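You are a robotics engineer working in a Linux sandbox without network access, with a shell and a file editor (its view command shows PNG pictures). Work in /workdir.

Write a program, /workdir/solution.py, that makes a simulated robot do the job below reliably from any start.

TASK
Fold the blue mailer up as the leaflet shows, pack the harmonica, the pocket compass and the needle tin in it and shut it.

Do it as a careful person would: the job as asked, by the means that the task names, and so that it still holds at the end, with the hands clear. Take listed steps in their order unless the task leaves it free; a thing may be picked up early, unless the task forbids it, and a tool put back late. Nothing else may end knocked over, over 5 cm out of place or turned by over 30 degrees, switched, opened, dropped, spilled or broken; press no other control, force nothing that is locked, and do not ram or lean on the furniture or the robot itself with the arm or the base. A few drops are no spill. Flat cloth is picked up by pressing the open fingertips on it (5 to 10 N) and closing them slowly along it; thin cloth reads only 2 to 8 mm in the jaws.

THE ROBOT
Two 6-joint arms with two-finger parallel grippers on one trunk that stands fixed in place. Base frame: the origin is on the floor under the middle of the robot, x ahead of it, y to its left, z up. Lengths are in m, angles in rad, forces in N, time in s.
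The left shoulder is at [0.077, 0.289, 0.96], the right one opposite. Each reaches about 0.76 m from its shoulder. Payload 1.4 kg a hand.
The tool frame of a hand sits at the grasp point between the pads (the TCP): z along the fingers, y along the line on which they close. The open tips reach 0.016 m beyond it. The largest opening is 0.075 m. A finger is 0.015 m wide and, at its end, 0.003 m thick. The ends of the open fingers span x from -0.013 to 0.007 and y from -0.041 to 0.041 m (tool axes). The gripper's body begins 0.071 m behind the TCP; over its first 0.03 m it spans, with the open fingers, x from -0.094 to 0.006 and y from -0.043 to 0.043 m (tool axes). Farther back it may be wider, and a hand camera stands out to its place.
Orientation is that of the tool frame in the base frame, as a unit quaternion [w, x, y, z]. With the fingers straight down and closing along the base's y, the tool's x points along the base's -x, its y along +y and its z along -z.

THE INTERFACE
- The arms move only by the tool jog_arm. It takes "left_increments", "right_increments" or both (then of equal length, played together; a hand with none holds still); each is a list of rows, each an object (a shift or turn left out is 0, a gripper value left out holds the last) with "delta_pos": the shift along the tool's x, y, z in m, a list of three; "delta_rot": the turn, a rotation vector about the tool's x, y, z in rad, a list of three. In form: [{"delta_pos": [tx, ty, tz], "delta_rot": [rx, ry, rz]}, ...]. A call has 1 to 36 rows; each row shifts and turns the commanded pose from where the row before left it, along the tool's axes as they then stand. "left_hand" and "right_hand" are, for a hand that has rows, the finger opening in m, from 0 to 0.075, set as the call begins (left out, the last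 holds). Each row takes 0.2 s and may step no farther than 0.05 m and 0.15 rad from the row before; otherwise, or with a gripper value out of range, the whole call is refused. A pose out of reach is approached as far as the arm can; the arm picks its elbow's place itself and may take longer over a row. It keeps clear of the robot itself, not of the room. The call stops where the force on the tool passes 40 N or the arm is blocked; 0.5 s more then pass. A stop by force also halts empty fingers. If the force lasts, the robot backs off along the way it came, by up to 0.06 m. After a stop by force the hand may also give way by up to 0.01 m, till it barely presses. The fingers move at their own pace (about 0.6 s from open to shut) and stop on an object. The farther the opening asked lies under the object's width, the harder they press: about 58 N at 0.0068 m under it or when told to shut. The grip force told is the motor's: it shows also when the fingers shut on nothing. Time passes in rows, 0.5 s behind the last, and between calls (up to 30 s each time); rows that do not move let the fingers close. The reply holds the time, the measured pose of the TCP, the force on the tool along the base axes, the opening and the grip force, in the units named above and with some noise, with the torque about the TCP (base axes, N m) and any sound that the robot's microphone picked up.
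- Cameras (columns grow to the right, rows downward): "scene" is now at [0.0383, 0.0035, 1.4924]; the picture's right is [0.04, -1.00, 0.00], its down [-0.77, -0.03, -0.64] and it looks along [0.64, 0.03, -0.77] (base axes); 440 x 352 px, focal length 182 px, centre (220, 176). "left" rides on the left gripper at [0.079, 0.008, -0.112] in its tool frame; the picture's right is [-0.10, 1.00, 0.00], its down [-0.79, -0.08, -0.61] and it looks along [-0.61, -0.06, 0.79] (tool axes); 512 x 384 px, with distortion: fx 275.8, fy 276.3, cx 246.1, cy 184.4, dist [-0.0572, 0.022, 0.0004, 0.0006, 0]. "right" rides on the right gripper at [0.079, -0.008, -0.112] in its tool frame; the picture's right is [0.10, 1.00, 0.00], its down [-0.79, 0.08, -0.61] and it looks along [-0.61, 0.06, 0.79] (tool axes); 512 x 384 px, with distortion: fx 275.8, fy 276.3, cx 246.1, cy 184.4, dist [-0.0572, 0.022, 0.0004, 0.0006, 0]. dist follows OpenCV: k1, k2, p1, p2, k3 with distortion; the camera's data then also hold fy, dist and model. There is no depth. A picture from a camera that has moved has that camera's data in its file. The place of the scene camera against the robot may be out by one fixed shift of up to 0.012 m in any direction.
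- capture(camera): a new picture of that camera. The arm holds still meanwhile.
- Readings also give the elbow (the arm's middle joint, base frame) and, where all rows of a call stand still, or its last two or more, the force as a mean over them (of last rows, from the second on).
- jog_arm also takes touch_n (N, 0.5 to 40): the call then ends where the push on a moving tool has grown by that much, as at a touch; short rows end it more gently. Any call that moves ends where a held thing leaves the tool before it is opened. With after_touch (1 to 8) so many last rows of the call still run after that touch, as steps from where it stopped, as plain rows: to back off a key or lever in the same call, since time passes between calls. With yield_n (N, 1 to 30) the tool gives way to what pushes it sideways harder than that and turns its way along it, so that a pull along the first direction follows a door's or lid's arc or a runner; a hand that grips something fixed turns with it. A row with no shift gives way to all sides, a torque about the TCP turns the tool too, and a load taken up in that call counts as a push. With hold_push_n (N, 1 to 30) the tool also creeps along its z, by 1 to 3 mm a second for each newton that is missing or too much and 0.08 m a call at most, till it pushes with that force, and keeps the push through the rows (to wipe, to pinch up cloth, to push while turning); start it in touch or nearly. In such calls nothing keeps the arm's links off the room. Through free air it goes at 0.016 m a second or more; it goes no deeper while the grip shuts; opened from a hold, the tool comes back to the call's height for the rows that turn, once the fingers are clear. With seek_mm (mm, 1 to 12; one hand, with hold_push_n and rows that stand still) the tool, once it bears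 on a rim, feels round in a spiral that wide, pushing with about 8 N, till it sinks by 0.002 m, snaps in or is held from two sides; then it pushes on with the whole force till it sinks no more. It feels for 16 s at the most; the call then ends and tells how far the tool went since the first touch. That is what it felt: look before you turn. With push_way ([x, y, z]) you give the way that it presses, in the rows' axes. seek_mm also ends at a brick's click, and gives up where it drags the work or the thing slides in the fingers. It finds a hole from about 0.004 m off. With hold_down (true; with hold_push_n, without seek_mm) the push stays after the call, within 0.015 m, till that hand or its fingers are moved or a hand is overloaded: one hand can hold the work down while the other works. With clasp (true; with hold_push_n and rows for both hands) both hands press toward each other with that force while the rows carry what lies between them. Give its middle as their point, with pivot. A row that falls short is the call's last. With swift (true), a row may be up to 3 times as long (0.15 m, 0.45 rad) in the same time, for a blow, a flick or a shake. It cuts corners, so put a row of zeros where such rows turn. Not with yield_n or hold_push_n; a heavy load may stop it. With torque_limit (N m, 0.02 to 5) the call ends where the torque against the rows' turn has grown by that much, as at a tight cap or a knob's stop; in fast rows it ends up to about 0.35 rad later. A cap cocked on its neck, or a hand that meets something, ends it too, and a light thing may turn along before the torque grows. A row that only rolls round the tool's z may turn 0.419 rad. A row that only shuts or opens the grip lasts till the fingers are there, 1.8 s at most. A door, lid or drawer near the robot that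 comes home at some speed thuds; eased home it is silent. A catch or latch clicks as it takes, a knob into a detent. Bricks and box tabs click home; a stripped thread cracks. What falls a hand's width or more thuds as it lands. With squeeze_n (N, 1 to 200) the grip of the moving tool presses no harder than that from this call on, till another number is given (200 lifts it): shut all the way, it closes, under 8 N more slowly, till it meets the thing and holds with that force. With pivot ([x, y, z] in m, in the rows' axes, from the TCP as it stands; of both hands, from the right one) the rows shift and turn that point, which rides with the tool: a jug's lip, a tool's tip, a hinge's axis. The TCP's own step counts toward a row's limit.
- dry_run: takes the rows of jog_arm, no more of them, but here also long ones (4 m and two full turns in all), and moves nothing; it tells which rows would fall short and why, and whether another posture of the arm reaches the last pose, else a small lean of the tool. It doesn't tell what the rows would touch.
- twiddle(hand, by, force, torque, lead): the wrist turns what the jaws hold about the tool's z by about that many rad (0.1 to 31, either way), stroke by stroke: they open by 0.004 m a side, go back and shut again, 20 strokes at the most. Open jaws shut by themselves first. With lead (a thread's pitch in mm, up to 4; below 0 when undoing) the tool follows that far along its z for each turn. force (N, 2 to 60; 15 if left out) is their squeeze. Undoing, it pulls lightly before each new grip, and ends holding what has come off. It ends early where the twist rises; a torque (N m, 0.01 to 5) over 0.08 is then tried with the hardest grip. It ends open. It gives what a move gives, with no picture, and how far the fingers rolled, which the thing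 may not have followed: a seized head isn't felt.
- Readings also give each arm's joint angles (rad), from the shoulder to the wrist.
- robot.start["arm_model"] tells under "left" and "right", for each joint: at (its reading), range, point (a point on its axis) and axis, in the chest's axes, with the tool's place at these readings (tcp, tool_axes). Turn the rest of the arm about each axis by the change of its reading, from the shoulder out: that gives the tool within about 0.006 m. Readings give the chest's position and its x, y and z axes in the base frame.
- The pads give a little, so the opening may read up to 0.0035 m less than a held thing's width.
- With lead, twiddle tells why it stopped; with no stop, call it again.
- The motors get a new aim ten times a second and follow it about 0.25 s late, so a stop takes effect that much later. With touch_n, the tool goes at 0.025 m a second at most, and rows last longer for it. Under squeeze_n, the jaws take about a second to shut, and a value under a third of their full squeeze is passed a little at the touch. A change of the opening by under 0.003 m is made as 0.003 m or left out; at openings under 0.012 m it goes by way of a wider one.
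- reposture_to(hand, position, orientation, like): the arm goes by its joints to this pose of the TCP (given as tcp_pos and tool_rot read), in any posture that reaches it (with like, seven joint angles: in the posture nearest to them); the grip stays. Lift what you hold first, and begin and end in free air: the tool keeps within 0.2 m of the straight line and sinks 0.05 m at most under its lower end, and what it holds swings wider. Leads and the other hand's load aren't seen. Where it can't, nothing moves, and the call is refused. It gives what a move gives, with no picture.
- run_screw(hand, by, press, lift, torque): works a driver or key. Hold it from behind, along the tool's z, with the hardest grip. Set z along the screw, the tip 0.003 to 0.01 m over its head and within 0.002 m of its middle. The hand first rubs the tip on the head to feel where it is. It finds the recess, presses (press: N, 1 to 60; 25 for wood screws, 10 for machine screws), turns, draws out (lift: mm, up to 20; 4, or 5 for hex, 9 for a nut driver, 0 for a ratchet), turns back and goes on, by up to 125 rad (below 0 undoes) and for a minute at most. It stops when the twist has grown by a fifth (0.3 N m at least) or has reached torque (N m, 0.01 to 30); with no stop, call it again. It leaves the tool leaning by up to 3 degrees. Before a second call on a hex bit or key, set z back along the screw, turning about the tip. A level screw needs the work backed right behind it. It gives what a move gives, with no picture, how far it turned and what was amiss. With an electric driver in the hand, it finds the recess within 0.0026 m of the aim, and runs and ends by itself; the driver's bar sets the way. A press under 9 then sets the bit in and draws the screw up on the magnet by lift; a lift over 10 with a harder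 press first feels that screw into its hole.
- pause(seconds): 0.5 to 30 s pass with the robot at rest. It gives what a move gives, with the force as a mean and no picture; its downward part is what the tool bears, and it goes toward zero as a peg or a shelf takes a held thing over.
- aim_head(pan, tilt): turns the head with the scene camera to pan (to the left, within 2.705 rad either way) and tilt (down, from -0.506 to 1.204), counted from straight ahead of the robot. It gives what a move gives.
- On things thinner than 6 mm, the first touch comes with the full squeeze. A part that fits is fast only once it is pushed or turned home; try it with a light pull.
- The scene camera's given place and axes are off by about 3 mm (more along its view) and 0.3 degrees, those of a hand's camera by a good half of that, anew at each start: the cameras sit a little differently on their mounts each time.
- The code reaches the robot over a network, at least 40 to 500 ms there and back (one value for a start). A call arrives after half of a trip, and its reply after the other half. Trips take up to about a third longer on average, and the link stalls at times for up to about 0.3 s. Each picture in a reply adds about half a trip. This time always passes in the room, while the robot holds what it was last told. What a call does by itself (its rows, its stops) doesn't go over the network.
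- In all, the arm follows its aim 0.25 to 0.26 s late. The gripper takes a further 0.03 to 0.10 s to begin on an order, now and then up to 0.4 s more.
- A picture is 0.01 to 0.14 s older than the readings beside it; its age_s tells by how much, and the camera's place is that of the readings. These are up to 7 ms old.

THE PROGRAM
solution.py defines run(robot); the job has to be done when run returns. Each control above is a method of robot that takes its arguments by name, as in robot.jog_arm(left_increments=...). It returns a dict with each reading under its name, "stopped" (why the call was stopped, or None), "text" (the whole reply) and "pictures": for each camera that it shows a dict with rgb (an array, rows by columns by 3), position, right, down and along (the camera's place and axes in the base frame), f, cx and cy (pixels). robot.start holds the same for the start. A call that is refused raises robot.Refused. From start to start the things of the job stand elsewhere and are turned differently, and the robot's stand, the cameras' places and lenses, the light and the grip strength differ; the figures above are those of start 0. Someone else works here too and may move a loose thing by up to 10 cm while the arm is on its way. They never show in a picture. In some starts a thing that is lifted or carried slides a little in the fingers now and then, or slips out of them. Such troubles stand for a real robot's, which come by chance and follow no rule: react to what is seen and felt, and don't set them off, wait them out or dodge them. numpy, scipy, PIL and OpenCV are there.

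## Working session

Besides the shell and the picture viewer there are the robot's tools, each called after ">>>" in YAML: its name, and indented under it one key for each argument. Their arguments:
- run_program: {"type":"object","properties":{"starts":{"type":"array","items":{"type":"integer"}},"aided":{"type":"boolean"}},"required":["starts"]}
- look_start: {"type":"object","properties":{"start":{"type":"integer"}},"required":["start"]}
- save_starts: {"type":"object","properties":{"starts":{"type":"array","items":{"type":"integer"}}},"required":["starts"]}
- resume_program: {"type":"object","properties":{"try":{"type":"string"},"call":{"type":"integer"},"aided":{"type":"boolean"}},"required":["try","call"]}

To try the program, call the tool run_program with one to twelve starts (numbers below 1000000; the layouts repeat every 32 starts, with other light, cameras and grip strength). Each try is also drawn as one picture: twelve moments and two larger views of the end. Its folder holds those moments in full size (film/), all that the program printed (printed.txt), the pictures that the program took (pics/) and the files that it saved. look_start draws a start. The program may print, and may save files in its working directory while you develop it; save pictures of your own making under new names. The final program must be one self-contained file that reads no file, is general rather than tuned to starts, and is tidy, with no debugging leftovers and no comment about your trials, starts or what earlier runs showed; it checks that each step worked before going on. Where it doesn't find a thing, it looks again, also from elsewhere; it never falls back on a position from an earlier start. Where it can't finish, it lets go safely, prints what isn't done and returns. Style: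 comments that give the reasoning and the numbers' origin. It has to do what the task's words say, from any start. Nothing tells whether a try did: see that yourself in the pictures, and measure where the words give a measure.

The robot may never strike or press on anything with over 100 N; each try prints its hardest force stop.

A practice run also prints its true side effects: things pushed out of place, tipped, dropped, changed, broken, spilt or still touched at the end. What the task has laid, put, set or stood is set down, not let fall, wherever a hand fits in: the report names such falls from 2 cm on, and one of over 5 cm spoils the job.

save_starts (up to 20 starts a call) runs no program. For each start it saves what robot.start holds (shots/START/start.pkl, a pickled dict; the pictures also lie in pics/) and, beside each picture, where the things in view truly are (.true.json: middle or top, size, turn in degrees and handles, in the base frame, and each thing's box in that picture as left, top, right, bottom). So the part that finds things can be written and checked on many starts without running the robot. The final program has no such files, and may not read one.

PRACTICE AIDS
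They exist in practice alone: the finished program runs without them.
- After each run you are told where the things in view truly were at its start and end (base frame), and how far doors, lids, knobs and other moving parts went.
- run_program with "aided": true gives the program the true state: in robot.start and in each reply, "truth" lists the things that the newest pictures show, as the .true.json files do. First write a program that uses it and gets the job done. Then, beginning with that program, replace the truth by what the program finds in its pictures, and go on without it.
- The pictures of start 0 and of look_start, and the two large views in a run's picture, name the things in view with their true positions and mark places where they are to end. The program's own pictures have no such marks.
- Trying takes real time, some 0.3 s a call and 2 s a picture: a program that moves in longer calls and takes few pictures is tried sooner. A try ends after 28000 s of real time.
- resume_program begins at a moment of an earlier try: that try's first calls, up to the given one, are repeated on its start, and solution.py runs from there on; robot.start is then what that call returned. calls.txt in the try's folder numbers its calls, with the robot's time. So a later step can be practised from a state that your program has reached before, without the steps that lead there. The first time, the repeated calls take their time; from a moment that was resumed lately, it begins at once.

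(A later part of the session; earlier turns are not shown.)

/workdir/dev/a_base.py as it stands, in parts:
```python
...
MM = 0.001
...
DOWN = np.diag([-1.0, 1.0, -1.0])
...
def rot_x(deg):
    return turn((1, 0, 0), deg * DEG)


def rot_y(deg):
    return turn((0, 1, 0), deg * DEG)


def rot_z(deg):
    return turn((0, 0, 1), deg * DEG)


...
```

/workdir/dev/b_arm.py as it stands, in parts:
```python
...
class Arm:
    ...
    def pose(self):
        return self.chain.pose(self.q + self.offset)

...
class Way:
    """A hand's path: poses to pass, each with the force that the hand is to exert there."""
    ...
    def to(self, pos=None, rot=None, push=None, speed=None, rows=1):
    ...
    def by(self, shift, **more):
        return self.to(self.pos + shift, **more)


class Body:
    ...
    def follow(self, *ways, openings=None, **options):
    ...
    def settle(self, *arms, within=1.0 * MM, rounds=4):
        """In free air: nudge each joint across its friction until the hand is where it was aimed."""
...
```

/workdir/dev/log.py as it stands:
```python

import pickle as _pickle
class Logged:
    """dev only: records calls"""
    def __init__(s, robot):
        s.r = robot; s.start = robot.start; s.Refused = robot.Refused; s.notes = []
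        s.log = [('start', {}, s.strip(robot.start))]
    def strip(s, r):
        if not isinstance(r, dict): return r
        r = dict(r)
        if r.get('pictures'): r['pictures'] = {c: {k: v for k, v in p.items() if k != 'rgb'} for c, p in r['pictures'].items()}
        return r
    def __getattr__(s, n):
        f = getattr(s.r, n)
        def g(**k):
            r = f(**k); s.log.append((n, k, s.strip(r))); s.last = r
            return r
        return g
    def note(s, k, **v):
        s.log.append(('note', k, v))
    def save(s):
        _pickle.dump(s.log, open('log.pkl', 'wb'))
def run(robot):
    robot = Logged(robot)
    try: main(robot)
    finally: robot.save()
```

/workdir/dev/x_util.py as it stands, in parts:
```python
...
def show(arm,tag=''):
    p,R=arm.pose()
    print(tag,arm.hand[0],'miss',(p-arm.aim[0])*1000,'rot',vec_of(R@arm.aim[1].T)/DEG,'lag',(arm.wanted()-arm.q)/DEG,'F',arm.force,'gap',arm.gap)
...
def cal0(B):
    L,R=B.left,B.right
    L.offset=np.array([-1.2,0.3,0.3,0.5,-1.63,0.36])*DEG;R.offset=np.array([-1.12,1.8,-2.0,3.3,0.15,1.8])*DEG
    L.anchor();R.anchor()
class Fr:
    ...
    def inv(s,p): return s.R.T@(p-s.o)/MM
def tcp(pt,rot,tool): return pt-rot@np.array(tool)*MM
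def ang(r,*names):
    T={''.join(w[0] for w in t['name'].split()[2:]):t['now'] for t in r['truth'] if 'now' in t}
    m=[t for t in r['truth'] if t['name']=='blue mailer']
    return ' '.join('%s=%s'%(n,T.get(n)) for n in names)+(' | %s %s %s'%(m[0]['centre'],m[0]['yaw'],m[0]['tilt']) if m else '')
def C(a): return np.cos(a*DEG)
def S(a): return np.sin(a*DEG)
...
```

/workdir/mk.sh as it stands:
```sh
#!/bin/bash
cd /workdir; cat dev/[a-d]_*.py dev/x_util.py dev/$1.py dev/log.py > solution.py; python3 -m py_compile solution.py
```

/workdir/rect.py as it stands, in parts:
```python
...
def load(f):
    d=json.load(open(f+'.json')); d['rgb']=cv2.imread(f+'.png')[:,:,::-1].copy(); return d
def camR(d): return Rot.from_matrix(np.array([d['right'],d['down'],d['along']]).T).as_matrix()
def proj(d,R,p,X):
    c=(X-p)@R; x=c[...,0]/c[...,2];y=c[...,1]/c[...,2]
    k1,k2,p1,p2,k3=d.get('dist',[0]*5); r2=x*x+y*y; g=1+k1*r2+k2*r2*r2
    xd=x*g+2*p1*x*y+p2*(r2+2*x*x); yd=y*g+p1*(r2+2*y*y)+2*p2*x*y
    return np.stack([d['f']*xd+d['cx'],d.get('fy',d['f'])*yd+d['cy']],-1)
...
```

```bash
cd /workdir && head -20 runs/012_start0/printed.txt; ls runs/012_start0 runs/012_start0/film; python3 - <<'EOF'
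import pickle
s=pickle.load(open('shots/0/start.pkl','rb'))
import pprint
pprint.pprint(s['arm_model']); print(s.keys())
EOF
```

```text
hold r miss [-3.49 -1.41  2.81] rot [-0.6   0.44  0.12] lag [ 0.05  3.12  1.73 -0.08  0.42 -0.32] F [-1.3 -0.8  7.9] gap 0.0749
dragged r miss [13.32  2.99  5.32] rot [ 1.34 -2.33 -0.61] lag [ 0.93  0.33  2.09  3.19 -0.26  0.95] F [3.3 1.1 3.8] gap 0.0749
 | [0.381, 0.025, 0.741] -75.0 0
 | [0.38, 0.026, 0.741] -75.0 0
hold r miss [-0.56 -2.94 -6.91] rot [-0.87 -0.03  0.13] lag [ 0.06  5.99  3.05 -1.52  8.7  -2.63] F [ 1.   0.6 16.9] gap 0.0
   >> 28.6 left hand out of reach, approached as far as the arm can: row 9 (row 9: the arm would meet the robot's body; short by 0.015 m and 0.07 rad)
   >> 30.3 left hand out of reach, approached as far as the arm can: row 1 (row 1: the arm would meet the robot's body; short by 0.049 m and 0.052 rad)
   >> 31.1 left hand out of reach, approached as far as the arm can: row 1 (row 1: the arm would meet the robot's body; short by 0.049 m and 0.07 rad)
   >> 33.1 left hand out of reach, approached as far as the arm can: row 1 (row 1: the arm would meet the robot's body; short by 0.05 m and 0.105 rad)
   >> 34.1 left hand out of reach, approached as far as the arm can: row 1 (row 1: the arm would meet the robot's body; short by 0.023 m and 0.087 rad)
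down tip [-113.41  151.91   99.27] F [-0.6 -1.1  0.4] fw=0.1 bw=0.0 | [0.38, 0.026, 0.741] -75.0 0
0 tip [-112.71  176.74  108.4 ] F [ 1.6 -0.5 -0.8] fw=0.1 bw=0.0 | [0.38, 0.026, 0.741] -75.0 0
5 tip [-112.81  178.23  109.21] F [ 1.1 -1.2 -0.7] fw=0.1 bw=0.0 | [0.38, 0.026, 0.741] -75.0 0
10 tip [-112.93  178.57  109.21] F [-0.1 -1.3 -1.1] fw=0.0 bw=0.0 | [0.38, 0.026, 0.741] -75.0 0
20 tip [-113.19  178.22  109.31] F [1.3 1.  0.4] fw=0.0 bw=0.0 | [0.38, 0.026, 0.741] -75.0 0
30 tip [-114.51  179.37  105.46] F [2.1 0.7 4.5] fw=0.0 bw=0.0 | [0.38, 0.026, 0.741] -75.0 0
off tip [-105.61  163.63  109.61] F [0.2 0.7 1.1] fw=0.0 bw=0.0 | [0.38, 0.026, 0.741] -75.0 0
   >> 43.9 left hand out of reach, approached as far as the arm can: row 9 (row 9: the arm would meet the robot's body; short by 0.005 m and 0.017 rad)
50 tip [-109.96  177.2   108.51] F [3.9 1.2 3.5] fw=0.0 bw=0.0 | [0.38, 0.026, 0.741] -75.0 0
   >> 46.0 left hand out of reach, approached as far as the arm can: row 1 (row 1: the arm would meet the robot's body; short by 0.014 m and 0.052 rad)
runs/012_start0:
calls.txt
film
film.png
log.pkl
pics
printed.txt
solution.py

runs/012_start0/film:
00_0s.png
01_14s.png
02_26s.png
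03_38s.png
04_57s.png
05_76s.png
06_82s.png
07_102s.png
08_124s.png
09_147s.png
10_192s.png
11_223s.png
{'left': {'at': [0.59882, 0.37961, 0.0, 1.49051, 1.2706, 1.57324, 0.59097],
          'axis': [[0.0, 0.0, -1.0],
                   [0.5636, 0.826, 0.0],
                   [0.0, 0.0, 0.0],
                   [0.5636, 0.826, 0.0],
                   [0.5636, 0.826, 0.0],
                   [0.826, -0.5636, 0.001],
                   [-0.0022, -0.0015, 1.0]],
          'point': [[0.06, 0.3, -0.0409],
                    [0.0765, 0.2887, 0.0],
                    [0.0765, 0.2887, 0.0],
                    [0.1573, 0.2336, 0.2452],
                    [0.3653, 0.0916, 0.2303],
                    [0.398, 0.0694, 0.1564],
                    [0.3654, 0.0917, 0.121]],
          'range': [[-2.58309, 3.01942],
                    [-1.53589, 2.05949],
                    [0.0, 0.0],
                    [0.03491, 3.05433],
                    [-1.53589, 1.53589],
                    [0.03491, 3.10669],
                    [-2.05949, 2.05949]],
          'slides': [False, False, False, False, False, False, False],
          'tcp': [0.3217, 0.0922, -0.0101],
          'tool_axes': [[-1.0, 0.0078, -0.0022],
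                        [0.0078, 1.0, 0.0015],
                        [0.0022, 0.0015, -1.0]]},
 'right': {'at': [-0.64385, 0.07994, 0.0, 1.58982, 1.46084, 1.57324, -0.63216],
           'axis': [[0.0, 0.0, 1.0],
                    [0.6002, 0.7998, 0.0],
                    [0.0, 0.0, 0.0],
                    [0.6002, 0.7998, 0.0],
                    [0.6002, 0.7998, 0.0],
                    [-0.7998, 0.6002, -0.0111],
                    [0.0075, -0.0086, -0.9999]],
           'point': [[0.06, -0.3, -0.0409],
                     [0.076, -0.312, 0.0],
                     [0.076, -0.312, 0.0],
                     [0.0929, -0.3246, 0.2632],
                     [0.2926, -0.4745, 0.2987],
                     [0.3248, -0.4987, 0.2251],
                     [0.2935, -0.4753, 0.1894]],
           'range': [[-2.58309, 3.01942],
                     [-1.53589, 2.05949],
                     [0.0, 0.0],
                     [0.03491, 3.05433],
                     [-1.53589, 1.53589],
                     [0.03491, 3.10669],
                     [-2.05949, 2.05949]],
           'slides': [False, False, False, False, False, False, False],
           'tcp': [0.2505, -0.476, 0.0581],
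           'tool_axes': [[-0.9999, 0.0117, -0.0076],
                         [0.0118, 0.9999, -0.0085],
                         [0.0075, -0.0086, -0.9999]]}}
dict_keys(['stopped', 'text', 't', 'left_tcp_pos', 'left_tool_rot', 'left_ft_force', 'left_wrist_torque', 'left_finger_gap', 'left_gripper_force', 'left_joint angles', 'left_elbow', 'right_tcp_pos', 'right_tool_rot', 'right_ft_force', 'right_wrist_torque', 'right_finger_gap', 'right_gripper_force', 'right_joint angles', 'right_elbow', 'chest position', 'chest axes', 'head pan, tilt', 'pictures', 'arm_model'])
```

View /workdir/runs/012_start0/film.png

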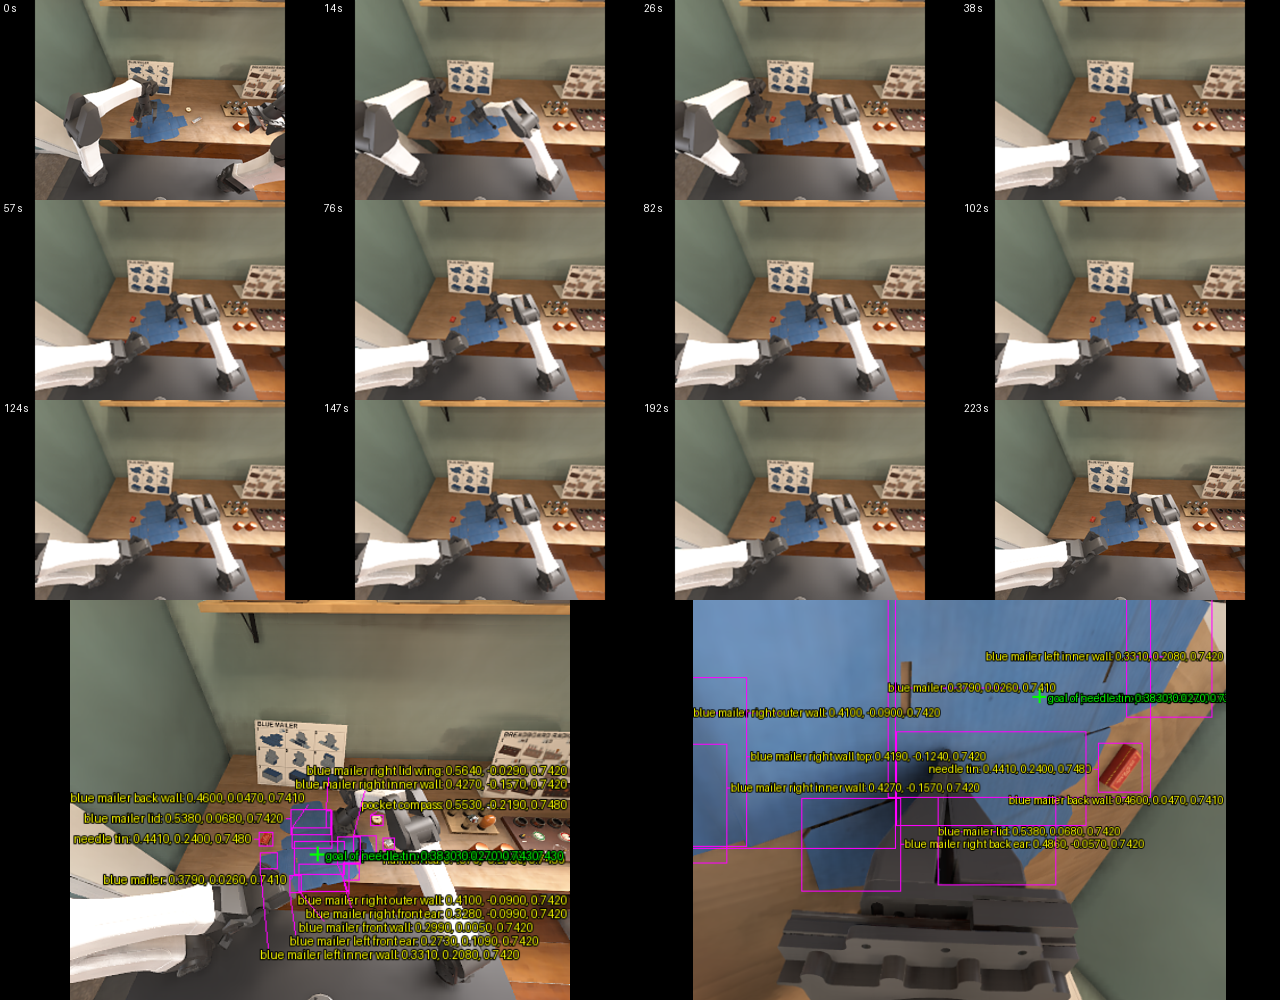

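```bash
cd /workdir && cat > dev/e6.py <<'EOF'
def main(robot):
    B=Body(robot);L,R=B.left,B.right;cal0(B)
    F=Fr(0.397,0.024,15)
    rr=F.R@rot_x(35)@DOWN
    B.follow(Way(L).by([0,0.1,0]))
    B.follow(Way(R).to(tcp(F.p(0,-50,100),rr,[0,0,14]),rr).to(tcp(F.p(0,-50,15),rr,[0,0,14])),openings={R:0})
    B.settle(R)
    B.follow(Way(R).to(tcp(F.p(0,-50,3),rr,[0,0,14]),speed=.005).to(push=[0,0,-20],rows=3));show(R,'hold')
    tilt=15;U=-25
    rl=F.R@rot_x(-tilt)@DOWN;tip=[0,38,14]
    B.follow(Way(L).to(tcp(F.p(U,235,80),rl,tip),rl).to(tcp(F.p(U,235,12),rl,tip)))
    B.settle(L);robot.capture(camera='left')
    def st(tag):
        p,r=L.pose();print(tag,'tip',F.inv(p+r@np.array(tip)*MM),'F',F.R.T@L.force,ang(B.reply,'low','lwt','liw'))
    B.follow(Way(L).to(tcp(F.p(U,230,0),rl,tip),push=[0,0,-2],speed=.004));st('down')
    B.follow(Way(L).to(tcp(F.p(U,219,0),rl,tip),push=[0,0,-.5],speed=.003));st('in')
    B.follow(Way(L).to(push=F.R@[0,-7,0],rows=3));st('push');robot.capture(camera='left')
    for a in[1,2,4,6,8,10,13,16,20,25,30,35]:
        b=c=0.7*a
        v=88+63*C(a)+7*C(a+b)+61.5*C(a+b+c);w=63*S(a)+7*S(a+b)+61.5*S(a+b+c)
        B.follow(Way(L).to(tcp(F.p(U,v,w),rl,tip),push=F.R@rot_x(a*0.7)@[0,-7,0.5],speed=.003));st('%d %.0f %.0f'%(a,v,w))
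    robot.capture(camera='left')
    B.follow(Way(L).to(push=[0,0,0]).by(F.R@[0,0.07,-0.02],speed=0.01));st('off')
    for k in range(2):
        print(ang(robot.pause(seconds=5),'low','lwt','liw'))
    robot.capture(camera='left')
EOF
./mk.sh e6
```

```text
(no output)
```

>>> run_program:
  starts: [0]
  aided: true

```text
start 0: the program ran to its end; ended at 54 s after 34 calls; force stops 0; side effects: order box is still touched; picture: runs/013_start0/film.png
truly, at the start (base frame, m): blue mailer middle [0.397, 0.024, 0.741], turned -75.0 degrees; harmonica middle [0.457, -0.278, 0.748], turned -58.0 degrees; blue mailer inside top [0.401, 0.025, 0.743], turned -75.0 degrees; pocket compass middle [0.553, -0.219, 0.748], turned 12.0 degrees; needle tin middle [0.441, 0.24, 0.748], turned -14.0 degrees; blue mailer left front ear middle [0.29, 0.106, 0.741], turned to -0.0 degrees (shut 90.0, open 0.0); blue mailer left outer wall middle [0.365, 0.14, 0.741], turned to -0.0 degrees (shut 90.0, open 0.0); blue mailer left wall top middle [0.356, 0.173, 0.741], turned to -0.0 degrees (shut 90.0, open 0.0); blue mailer front wall middle [0.317, 0.002, 0.741], turned to 0.0 degrees (shut 90.0, open 0.0); blue mailer left inner wall middle [0.347, 0.206, 0.741], turned to -0.0 degrees (shut 90.0, open 0.0); blue mailer left back ear middle [0.447, 0.149, 0.741], turned to 0.0 degrees (shut 90.0, open 0.0); blue mailer back wall middle [0.477, 0.046, 0.741], turned to -0.0 degrees (shut 90.0, open 0.0); blue mailer right front ear middle [0.346, -0.101, 0.741], turned to -0.0 degrees (shut 90.0, open 0.0); blue mailer right outer wall middle [0.428, -0.092, 0.741], turned to -0.0 degrees (shut 90.0, open 0.0); copper shield can middle [0.405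, -0.57, 0.773], turned -90.0 degrees; blue mailer left lid wing middle [0.529, 0.164, 0.741], turned to 0.0 degrees (shut 90.0, open 0.0)
truly, at the end (base frame, m): blue mailer middle [0.397, 0.023, 0.741], turned -75.0 degrees; harmonica middle [0.457, -0.278, 0.748], turned -58.0 degrees; blue mailer inside top [0.401, 0.025, 0.743], turned -75.0 degrees; pocket compass middle [0.553, -0.219, 0.748], turned 12.0 degrees; needle tin middle [0.441, 0.24, 0.748], turned -14.0 degrees; blue mailer right outer wall middle [0.428, -0.092, 0.742], turned to 0.1 degrees (shut 90.0, open 0.0); blue mailer right back ear middle [0.504, -0.059, 0.742], turned to 0.0 degrees (shut 90.0, open 0.0); blue mailer right front ear middle [0.346, -0.102, 0.742], turned to 0.0 degrees (shut 90.0, open 0.0); blue mailer right wall top middle [0.438, -0.126, 0.742], turned to -0.0 degrees (shut 90.0, open 0.0); blue mailer back wall middle [0.477, 0.045, 0.742], turned to 0.0 degrees (shut 90.0, open 0.0); blue mailer front wall middle [0.317, 0.002, 0.742], turned to 0.1 degrees (shut 90.0, open 0.0); blue mailer left inner wall middle [0.348, 0.205, 0.749], turned to -1.5 degrees (shut 90.0, open 0.0); blue mailer left wall top middle [0.356, 0.173, 0.742], turned to 11.8 degrees (shut 90.0, open 0.0); blue mailer left outer wall middle [0.365, 0.139, 0.742], turned to 0.2 degrees (shut 90.0, open 0.0); blue mailer right inner wall middle [0.447, -0.159, 0.742], turned to -0.0 degrees (shut 90.0, open 0.0); blue mailer left front ear middle [0.29, 0.106, 0.742], turned to 0.0 degrees (shut 90.0, open 0.0)
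truly, parts that move: blue mailer left front ear turns from 90 (shut) to 0 (open) degrees: -0 at the start, -0 to -0 on the way, 0 at the end; blue mailer left outer wall turns from 90 (shut) to 0 (open) degrees: -0 at the start, -0 to 6.7 on the way, 0.2 at the end; blue mailer left wall top turns from 90 (shut) to 0 (open) degrees: -0 at the start, -0 to 30.5 on the way, 11.8 at the end; blue mailer front wall turns from 90 (shut) to 0 (open) degrees: 0 at the start, 0 to 0.1 on the way, 0.1 at the end; blue mailer left inner wall turns from 90 (shut) to 0 (open) degrees: -0 at the start, -1.5 to 14.7 on the way, -1.5 at the end; blue mailer left back ear turns from 90 (shut) to 0 (open) degrees: 0 at the start, 0 to 0 on the way, 0 at the end; blue mailer back wall turns from 90 (shut) to 0 (open) degrees: -0 at the start, -0 to -0 on the way, 0 at the end; blue mailer right front ear turns from 90 (shut) to 0 (open) degrees: -0 at the start, -0 to -0 on the way, 0 at the end
hold r miss [-3.17 -1.94 -7.73] rot [-0.4   0.53  0.03] lag [-0.24  6.48  3.54 -1.58 11.79 -2.32] F [ 2.1  0.3 22.7] gap 0.0
down tip [-26.01 233.57  -0.44] F [-0.83  1.15  5.2 ] low=0.0 lwt=-0.0 liw=-0.0 | [0.397, 0.024, 0.741] -75.0 0
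in tip [-25.77 232.64  -0.72] F [0.13 3.59 3.8 ] low=0.0 lwt=-0.0 liw=-0.0 | [0.397, 0.024, 0.741] -75.0 0
push tip [-23.96 218.29  -0.25] F [-1.36  7.3   3.1 ] low=0.0 lwt=0.0 liw=0.0 | [0.397, 0.024, 0.741] -75.0 0
1 219 4 tip [-23.26 218.23   2.4 ] F [-0.93  5.42 -1.8 ] low=0.8 lwt=0.0 liw=0.0 | [0.397, 0.024, 0.741] -75.0 0
2 219 8 tip [-23.26 218.14   5.57] F [-0.28  4.73 -1.8 ] low=1.7 lwt=0.5 liw=0.3 | [0.397, 0.024, 0.741] -75.0 0
4 218 15 tip [-23.35 217.04  13.52] F [-0.45  4.88 -1.5 ] low=2.5 lwt=3.3 liw=3.1 | [0.397, 0.024, 0.741] -75.0 0
6 217 23 tip [-23.4  215.87  21.21] F [-0.57  4.81 -1.  ] low=3.2 lwt=6.1 liw=5.8 | [0.397, 0.024, 0.741] -75.0 0
8 215 31 tip [-23.2  214.06  28.52] F [ 0.41  5.38 -0.8 ] low=4.0 lwt=8.7 liw=8.4 | [0.397, 0.024, 0.741] -75.0 0
10 213 38 tip [-23.22 211.18  35.81] F [-0.99  4.82 -0.8 ] low=5.0 lwt=11.2 liw=10.8 | [0.397, 0.024, 0.741] -75.0 0
13 208 49 tip [-22.89 204.66  48.4 ] F [-1.22  3.95 -0.2 ] low=6.7 lwt=16.5 liw=14.7 | [0.397, 0.024, 0.741] -75.0 0
16 203 59 tip [-22.78 195.1   57.83] F [-0.88  2.51  0.4 ] low=5.3 lwt=30.5 liw=14.7 | [0.397, 0.023, 0.741] -75.0 0
20 194 71 tip [-13.59 167.66  73.16] F [-0.43  0.32 -0.6 ] low=0.2 lwt=11.8 liw=-1.5 | [0.397, 0.023, 0.741] -75.0 0
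25 181 85 tip [-14.91 154.49  85.85] F [-0.06  0.95 -0.7 ] low=0.2 lwt=11.8 liw=-1.5 | [0.397, 0.023, 0.741] -75.0 0
30 166 95 tip [-18.47 137.77  96.62] F [-0.37  0.93 -0.1 ] low=0.2 lwt=11.8 liw=-1.5 | [0.397, 0.023, 0.741] -75.0 0
35 150 103 tip [-17.23 122.18 104.28] F [-0.98  0.99 -1.2 ] low=0.2 lwt=11.8 liw=-1.5 | [0.397, 0.023, 0.741] -75.0 0
off tip [-24.83 218.65  83.74] F [ 1.76 -0.78 -0.8 ] low=0.2 lwt=11.8 liw=-1.5 | [0.397, 0.023, 0.741] -75.0 0
low=0.2 lwt=11.8 liw=-1.5 | [0.397, 0.023, 0.741] -75.0 0
low=0.2 lwt=11.8 liw=-1.5 | [0.397, 0.023, 0.741] -75.0 0
```

```bash
cd /workdir && cat > dev/e7.py <<'EOF'
def main(robot):
    B=Body(robot);L,R=B.left,B.right;cal0(B)
    F=Fr(0.397,0.024,15)
    tip=[6,0,14]
    rl=rot_z(-35)@rot_y(-15)@DOWN
    def st(a,tag):
        p,r=a.pose();print(tag,'tip',F.inv(p+r@np.array(tip)*MM),'F',F.R.T@a.force,ang(B.reply))
    B.follow(Way(L).to(tcp(F.p(0,30,100),rl,tip),rl).to(tcp(F.p(0,30,15),rl,tip)),openings={L:0})
    B.settle(L)
    for N in(5,10,20):
        B.follow(Way(L).to(tcp(F.p(0,30,3),rl,tip),speed=.005).to(push=[0,0,-N],rows=3));st(L,'hold %d'%N)
        for k in range(1,5):
            B.follow(Way(L).to(tcp(F.p(0,30-10*k,3),rl,tip),speed=.003));st(L,k)
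        for k in range(1,6):
            B.follow(Way(L).to(tcp(F.p(0,-10+10*k,3),rl,tip),speed=.003));st(L,k)
        B.follow(Way(L).to(push=[0,0,0],rows=2).by([0,0,.02]).to(tcp(F.p(0,30,15),rl,tip)));B.settle(L)
EOF
./mk.sh e7; python3 - <<'EOF'
import json,glob
for s in range(32):
    out=[]
    for c in('scene','left','right'):
        d=json.load(open(f'/workdir/shots/{s}/pics/000_{c}.true.json'))
        for t in (d if isinstance(d,list) else d.get('things',d)):
            if not t['name'].startswith(('blue','harm','pocket','needle')): out.append((t['name'],tuple(t.get('centre',t.get('top'))[:2])))
    print(s,sorted(set(out)))
EOF
```

```text
0 [('copper shield can', (0.405, -0.57))]
1 []
2 [('amber detector tube', (0.477, -0.598)), ('copper shield can', (0.355, -0.61)), ('copper shield can', (0.355, -0.52)), ('silvered amplifier tube', (0.477, -0.532)), ('silvered amplifier tube', (0.543, -0.499))]
3 []
4 []
5 []
6 []
7 []
8 []
9 []
10 []
11 []
12 []
13 []
14 []
15 []
16 []
17 []
18 []
19 []
20 []
21 []
22 [('amber detector tube', (0.577, -0.648)), ('copper shield can', (0.455, -0.66)), ('copper shield can', (0.455, -0.57)), ('silvered amplifier tube', (0.577, -0.582)), ('silvered amplifier tube', (0.643, -0.549))]
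23 []
24 []
25 []
26 [('copper shield can', (0.305, -0.62))]
27 []
28 []
29 []
30 []
31 []
```

>>> run_program:
  starts: [0]
  aided: true

```text
start 0: the program ran to its end; ended at 70 s after 53 calls; force stops 0; side effects: none; picture: runs/014_start0/film.png
truly, at the start (base frame, m): blue mailer middle [0.397, 0.024, 0.741], turned -75.0 degrees; harmonica middle [0.457, -0.278, 0.748], turned -58.0 degrees; blue mailer inside top [0.401, 0.025, 0.743], turned -75.0 degrees; pocket compass middle [0.553, -0.219, 0.748], turned 12.0 degrees; needle tin middle [0.441, 0.24, 0.748], turned -14.0 degrees; blue mailer left front ear middle [0.29, 0.106, 0.741], turned to -0.0 degrees (shut 90.0, open 0.0); blue mailer left outer wall middle [0.365, 0.14, 0.741], turned to -0.0 degrees (shut 90.0, open 0.0); blue mailer left wall top middle [0.356, 0.173, 0.741], turned to -0.0 degrees (shut 90.0, open 0.0); blue mailer front wall middle [0.317, 0.002, 0.741], turned to 0.0 degrees (shut 90.0, open 0.0); blue mailer left inner wall middle [0.347, 0.206, 0.741], turned to -0.0 degrees (shut 90.0, open 0.0); blue mailer left back ear middle [0.447, 0.149, 0.741], turned to 0.0 degrees (shut 90.0, open 0.0); blue mailer back wall middle [0.477, 0.046, 0.741], turned to -0.0 degrees (shut 90.0, open 0.0); blue mailer right front ear middle [0.346, -0.101, 0.741], turned to -0.0 degrees (shut 90.0, open 0.0); blue mailer right outer wall middle [0.428, -0.092, 0.741], turned to -0.0 degrees (shut 90.0, open 0.0); copper shield can middle [0.405, -0.57, 0.773], turned -90.0 degrees; blue mailer left lid wing middle [0.529, 0.164, 0.741], turned to 0.0 degrees (shut 90.0, open 0.0)
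truly, at the end (base frame, m): blue mailer middle [0.397, 0.023, 0.741], turned -75.0 degrees; harmonica middle [0.457, -0.278, 0.748], turned -58.0 degrees; blue mailer inside top [0.401, 0.024, 0.743], turned -75.0 degrees; pocket compass middle [0.553, -0.219, 0.748], turned 12.0 degrees; needle tin middle [0.441, 0.24, 0.748], turned -14.0 degrees; blue mailer back wall middle [0.477, 0.045, 0.742], turned to 0.0 degrees (shut 90.0, open 0.0); blue mailer left outer wall middle [0.365, 0.139, 0.742], turned to 0.1 degrees (shut 90.0, open 0.0); blue mailer front wall middle [0.317, 0.001, 0.742], turned to 0.0 degrees (shut 90.0, open 0.0); blue mailer left back ear middle [0.447, 0.148, 0.742], turned to 0.0 degrees (shut 90.0, open 0.0); blue mailer left front ear middle [0.29, 0.105, 0.742], turned to 0.0 degrees (shut 90.0, open 0.0); blue mailer left wall top middle [0.356, 0.172, 0.742], turned to -0.0 degrees (shut 90.0, open 0.0); blue mailer right outer wall middle [0.429, -0.093, 0.742], turned to 0.1 degrees (shut 90.0, open 0.0); blue mailer right back ear middle [0.504, -0.059, 0.742], turned to 0.0 degrees (shut 90.0, open 0.0); blue mailer left inner wall middle [0.347, 0.205, 0.742], turned to -0.0 degrees (shut 90.0, open 0.0); blue mailer right front ear middle [0.347, -0.102, 0.742], turned to 0.0 degrees (shut 90.0, open 0.0); blue mailer lid middle [0.556, 0.066, 0.742], turned to -0.0 degrees (shut 90.0, open 0.0)
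truly, parts that move: blue mailer left front ear turns from 90 (shut) to 0 (open) degrees: -0 at the start, -0 to -0 on the way, 0 at the end; blue mailer left outer wall turns from 90 (shut) to 0 (open) degrees: -0 at the start, -0 to 0.1 on the way, 0.1 at the end; blue mailer left wall top turns from 90 (shut) to 0 (open) degrees: -0 at the start, -0 to -0 on the way, -0 at the end; blue mailer front wall turns from 90 (shut) to 0 (open) degrees: 0 at the start, 0 to 0 on the way, 0 at the end; blue mailer left inner wall turns from 90 (shut) to 0 (open) degrees: -0 at the start, -0 to -0 on the way, -0 at the end; blue mailer left back ear turns from 90 (shut) to 0 (open) degrees: 0 at the start, 0 to 0 on the way, 0 at the end; blue mailer back wall turns from 90 (shut) to 0 (open) degrees: -0 at the start, -0 to -0 on the way, 0 at the end; blue mailer right front ear turns from 90 (shut) to 0 (open) degrees: -0 at the start, -0 to -0 on the way, 0 at the end
hold 5 tip [-0.73 31.02  2.38] F [-0.73 -0.01  7.  ]  | [0.397, 0.024, 0.741] -75.0 0
1 tip [-2.19 29.81  2.28] F [-0.56  2.53  7.6 ]  | [0.397, 0.024, 0.741] -75.0 0
2 tip [-2.22 28.78  2.32] F [-1.49  3.71  8.4 ]  | [0.397, 0.024, 0.741] -75.0 0
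3 tip [-2.71 28.31  2.68] F [-0.09  4.68  9.9 ]  | [0.397, 0.024, 0.741] -75.0 0
4 tip [-2.56 26.19  2.48] F [-0.46  5.61  9.6 ]  | [0.397, 0.023, 0.741] -75.0 0
1 tip [-1.93 26.46  3.33] F [1.66 1.94 6.9 ]  | [0.397, 0.022, 0.741] -75.0 0
2 tip [-1.73 26.83  3.31] F [0.91 0.69 6.4 ]  | [0.397, 0.022, 0.741] -75.0 0
3 tip [-0.4  28.49  3.35] F [ 1.03 -0.79  5.8 ]  | [0.397, 0.022, 0.741] -75.0 0
4 tip [-0.17 29.05  3.57] F [ 0.46 -1.37  4.5 ]  | [0.397, 0.022, 0.741] -75.0 0
5 tip [ 0.25 29.91  3.46] F [ 1.02 -2.76  4.5 ]  | [0.397, 0.022, 0.741] -75.0 0
hold 10 tip [-1.76 30.87  1.57] F [ 0.73  0.01 11.8 ]  | [0.397, 0.023, 0.741] -75.0 0
1 tip [-2.39 30.2   1.78] F [-1.34  2.33 12.4 ]  | [0.397, 0.023, 0.741] -75.0 0
2 tip [-2.76 29.45  1.77] F [-0.21  3.47 13.1 ]  | [0.397, 0.023, 0.741] -75.0 0
3 tip [-2.86 28.91  1.83] F [ 0.55  3.58 13.6 ]  | [0.397, 0.023, 0.741] -75.0 0
4 tip [-2.89 28.46  1.93] F [-1.12  5.48 14.7 ]  | [0.397, 0.023, 0.741] -75.0 0
1 tip [-2.33 28.86  2.48] F [-0.38  2.07 11.4 ]  | [0.397, 0.023, 0.741] -75.0 0
2 tip [-1.67 29.53  2.56] F [ 1.59  0.92 11.3 ]  | [0.397, 0.023, 0.741] -75.0 0
3 tip [-0.6  31.07  2.57] F [ 0.78 -0.93 10.3 ]  | [0.397, 0.023, 0.741] -75.0 0
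4 tip [-0.24 31.65  2.33] F [ 0.86 -1.06  9.5 ]  | [0.397, 0.023, 0.741] -75.0 0
5 tip [-0.   32.22  2.6 ] F [ 1.31 -1.7   8.2 ]  | [0.397, 0.023, 0.741] -75.0 0
hold 20 tip [-2.47 30.1   0.01] F [ 1.02 -0.07 23.1 ]  | [0.397, 0.023, 0.741] -75.0 0
1 tip [-2.32 29.68  0.12] F [ 1.37  0.46 22.4 ]  | [0.397, 0.023, 0.741] -75.0 0
2 tip [-2.48 28.99  0.27] F [ 0.27  1.79 23.6 ]  | [0.397, 0.023, 0.741] -75.0 0
3 tip [-2.52 28.54  0.02] F [ 1.03  3.45 25.  ]  | [0.397, 0.023, 0.741] -75.0 0
4 tip [-2.78 27.73  0.4 ] F [ 0.72  3.84 23.9 ]  | [0.397, 0.023, 0.741] -75.0 0
1 tip [-1.8  28.55  0.99] F [ 1.9   1.67 19.2 ]  | [0.397, 0.023, 0.741] -75.0 0
2 tip [-0.83 29.64  1.02] F [ 1.05  0.44 18.4 ]  | [0.397, 0.023, 0.741] -75.0 0
3 tip [ 0.02 30.47  1.04] F [ 1.45 -0.39 17.7 ]  | [0.397, 0.023, 0.741] -75.0 0
4 tip [-0.33 31.03  1.09] F [-0.24 -1.28 17.3 ]  | [0.397, 0.023, 0.741] -75.0 0
5 tip [-0.16 32.62  0.79] F [ 0.56 -1.39 16.1 ]  | [0.397, 0.023, 0.741] -75.0 0
```

```bash
cd /workdir && cat $(ls -d runs/* | sort -V | tail -1)/printed.txt; cat > top.py <<'EOF'
from rect import *
import sys
X,Y=np.meshgrid(np.arange(0.9,0.1,-0.004),np.arange(0.7,-0.8,-0.004),indexing='ij')
P=np.stack([X,Y,0*X+0.74],-1);out=[]
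for s in range(int(sys.argv[1]),int(sys.argv[1])+16):
    d=load(f'shots/{s}/pics/000_scene');m=proj(d,camR(d),np.array(d['position']),P).astype(np.float32)
    im=cv2.remap(d['rgb'],m[...,0],m[...,1],cv2.INTER_CUBIC)
    for x in(.2,.3,.4,.5,.6,.7,.8): im[int(round((0.9-x)/.004)),::6]=255
    for y in(-.6,-.4,-.2,0,.2,.4,.6): im[::6,int(round((0.7-y)/.004))]=255
    cv2.putText(im,str(s),(5,20),0,.7,(255,255,0),2);out.append(im)
cv2.imwrite(sys.argv[2],np.vstack([np.hstack(out[i:i+4]) for i in range(0,16,4)])[:,:,::-1])
EOF
python3 top.py 0 v/a.png; python3 top.py 16 v/b.png
```

```text
hold 5 tip [-0.73 31.02  2.38] F [-0.73 -0.01  7.  ]  | [0.397, 0.024, 0.741] -75.0 0
1 tip [-2.19 29.81  2.28] F [-0.56  2.53  7.6 ]  | [0.397, 0.024, 0.741] -75.0 0
2 tip [-2.22 28.78  2.32] F [-1.49  3.71  8.4 ]  | [0.397, 0.024, 0.741] -75.0 0
3 tip [-2.71 28.31  2.68] F [-0.09  4.68  9.9 ]  | [0.397, 0.024, 0.741] -75.0 0
4 tip [-2.56 26.19  2.48] F [-0.46  5.61  9.6 ]  | [0.397, 0.023, 0.741] -75.0 0
1 tip [-1.93 26.46  3.33] F [1.66 1.94 6.9 ]  | [0.397, 0.022, 0.741] -75.0 0
2 tip [-1.73 26.83  3.31] F [0.91 0.69 6.4 ]  | [0.397, 0.022, 0.741] -75.0 0
3 tip [-0.4  28.49  3.35] F [ 1.03 -0.79  5.8 ]  | [0.397, 0.022, 0.741] -75.0 0
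4 tip [-0.17 29.05  3.57] F [ 0.46 -1.37  4.5 ]  | [0.397, 0.022, 0.741] -75.0 0
5 tip [ 0.25 29.91  3.46] F [ 1.02 -2.76  4.5 ]  | [0.397, 0.022, 0.741] -75.0 0
hold 10 tip [-1.76 30.87  1.57] F [ 0.73  0.01 11.8 ]  | [0.397, 0.023, 0.741] -75.0 0
1 tip [-2.39 30.2   1.78] F [-1.34  2.33 12.4 ]  | [0.397, 0.023, 0.741] -75.0 0
2 tip [-2.76 29.45  1.77] F [-0.21  3.47 13.1 ]  | [0.397, 0.023, 0.741] -75.0 0
3 tip [-2.86 28.91  1.83] F [ 0.55  3.58 13.6 ]  | [0.397, 0.023, 0.741] -75.0 0
4 tip [-2.89 28.46  1.93] F [-1.12  5.48 14.7 ]  | [0.397, 0.023, 0.741] -75.0 0
1 tip [-2.33 28.86  2.48] F [-0.38  2.07 11.4 ]  | [0.397, 0.023, 0.741] -75.0 0
2 tip [-1.67 29.53  2.56] F [ 1.59  0.92 11.3 ]  | [0.397, 0.023, 0.741] -75.0 0
3 tip [-0.6  31.07  2.57] F [ 0.78 -0.93 10.3 ]  | [0.397, 0.023, 0.741] -75.0 0
4 tip [-0.24 31.65  2.33] F [ 0.86 -1.06  9.5 ]  | [0.397, 0.023, 0.741] -75.0 0
5 tip [-0.   32.22  2.6 ] F [ 1.31 -1.7   8.2 ]  | [0.397, 0.023, 0.741] -75.0 0
hold 20 tip [-2.47 30.1   0.01] F [ 1.02 -0.07 23.1 ]  | [0.397, 0.023, 0.741] -75.0 0
1 tip [-2.32 29.68  0.12] F [ 1.37  0.46 22.4 ]  | [0.397, 0.023, 0.741] -75.0 0
2 tip [-2.48 28.99  0.27] F [ 0.27  1.79 23.6 ]  | [0.397, 0.023, 0.741] -75.0 0
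3 tip [-2.52 28.54  0.02] F [ 1.03  3.45 25.  ]  | [0.397, 0.023, 0.741] -75.0 0
4 tip [-2.78 27.73  0.4 ] F [ 0.72  3.84 23.9 ]  | [0.397, 0.023, 0.741] -75.0 0
1 tip [-1.8  28.55  0.99] F [ 1.9   1.67 19.2 ]  | [0.397, 0.023, 0.741] -75.0 0
2 tip [-0.83 29.64  1.02] F [ 1.05  0.44 18.4 ]  | [0.397, 0.023, 0.741] -75.0 0
3 tip [ 0.02 30.47  1.04] F [ 1.45 -0.39 17.7 ]  | [0.397, 0.023, 0.741] -75.0 0
4 tip [-0.33 31.03  1.09] F [-0.24 -1.28 17.3 ]  | [0.397, 0.023, 0.741] -75.0 0
5 tip [-0.16 32.62  0.79] F [ 0.56 -1.39 16.1 ]  | [0.397, 0.023, 0.741] -75.0 0
```

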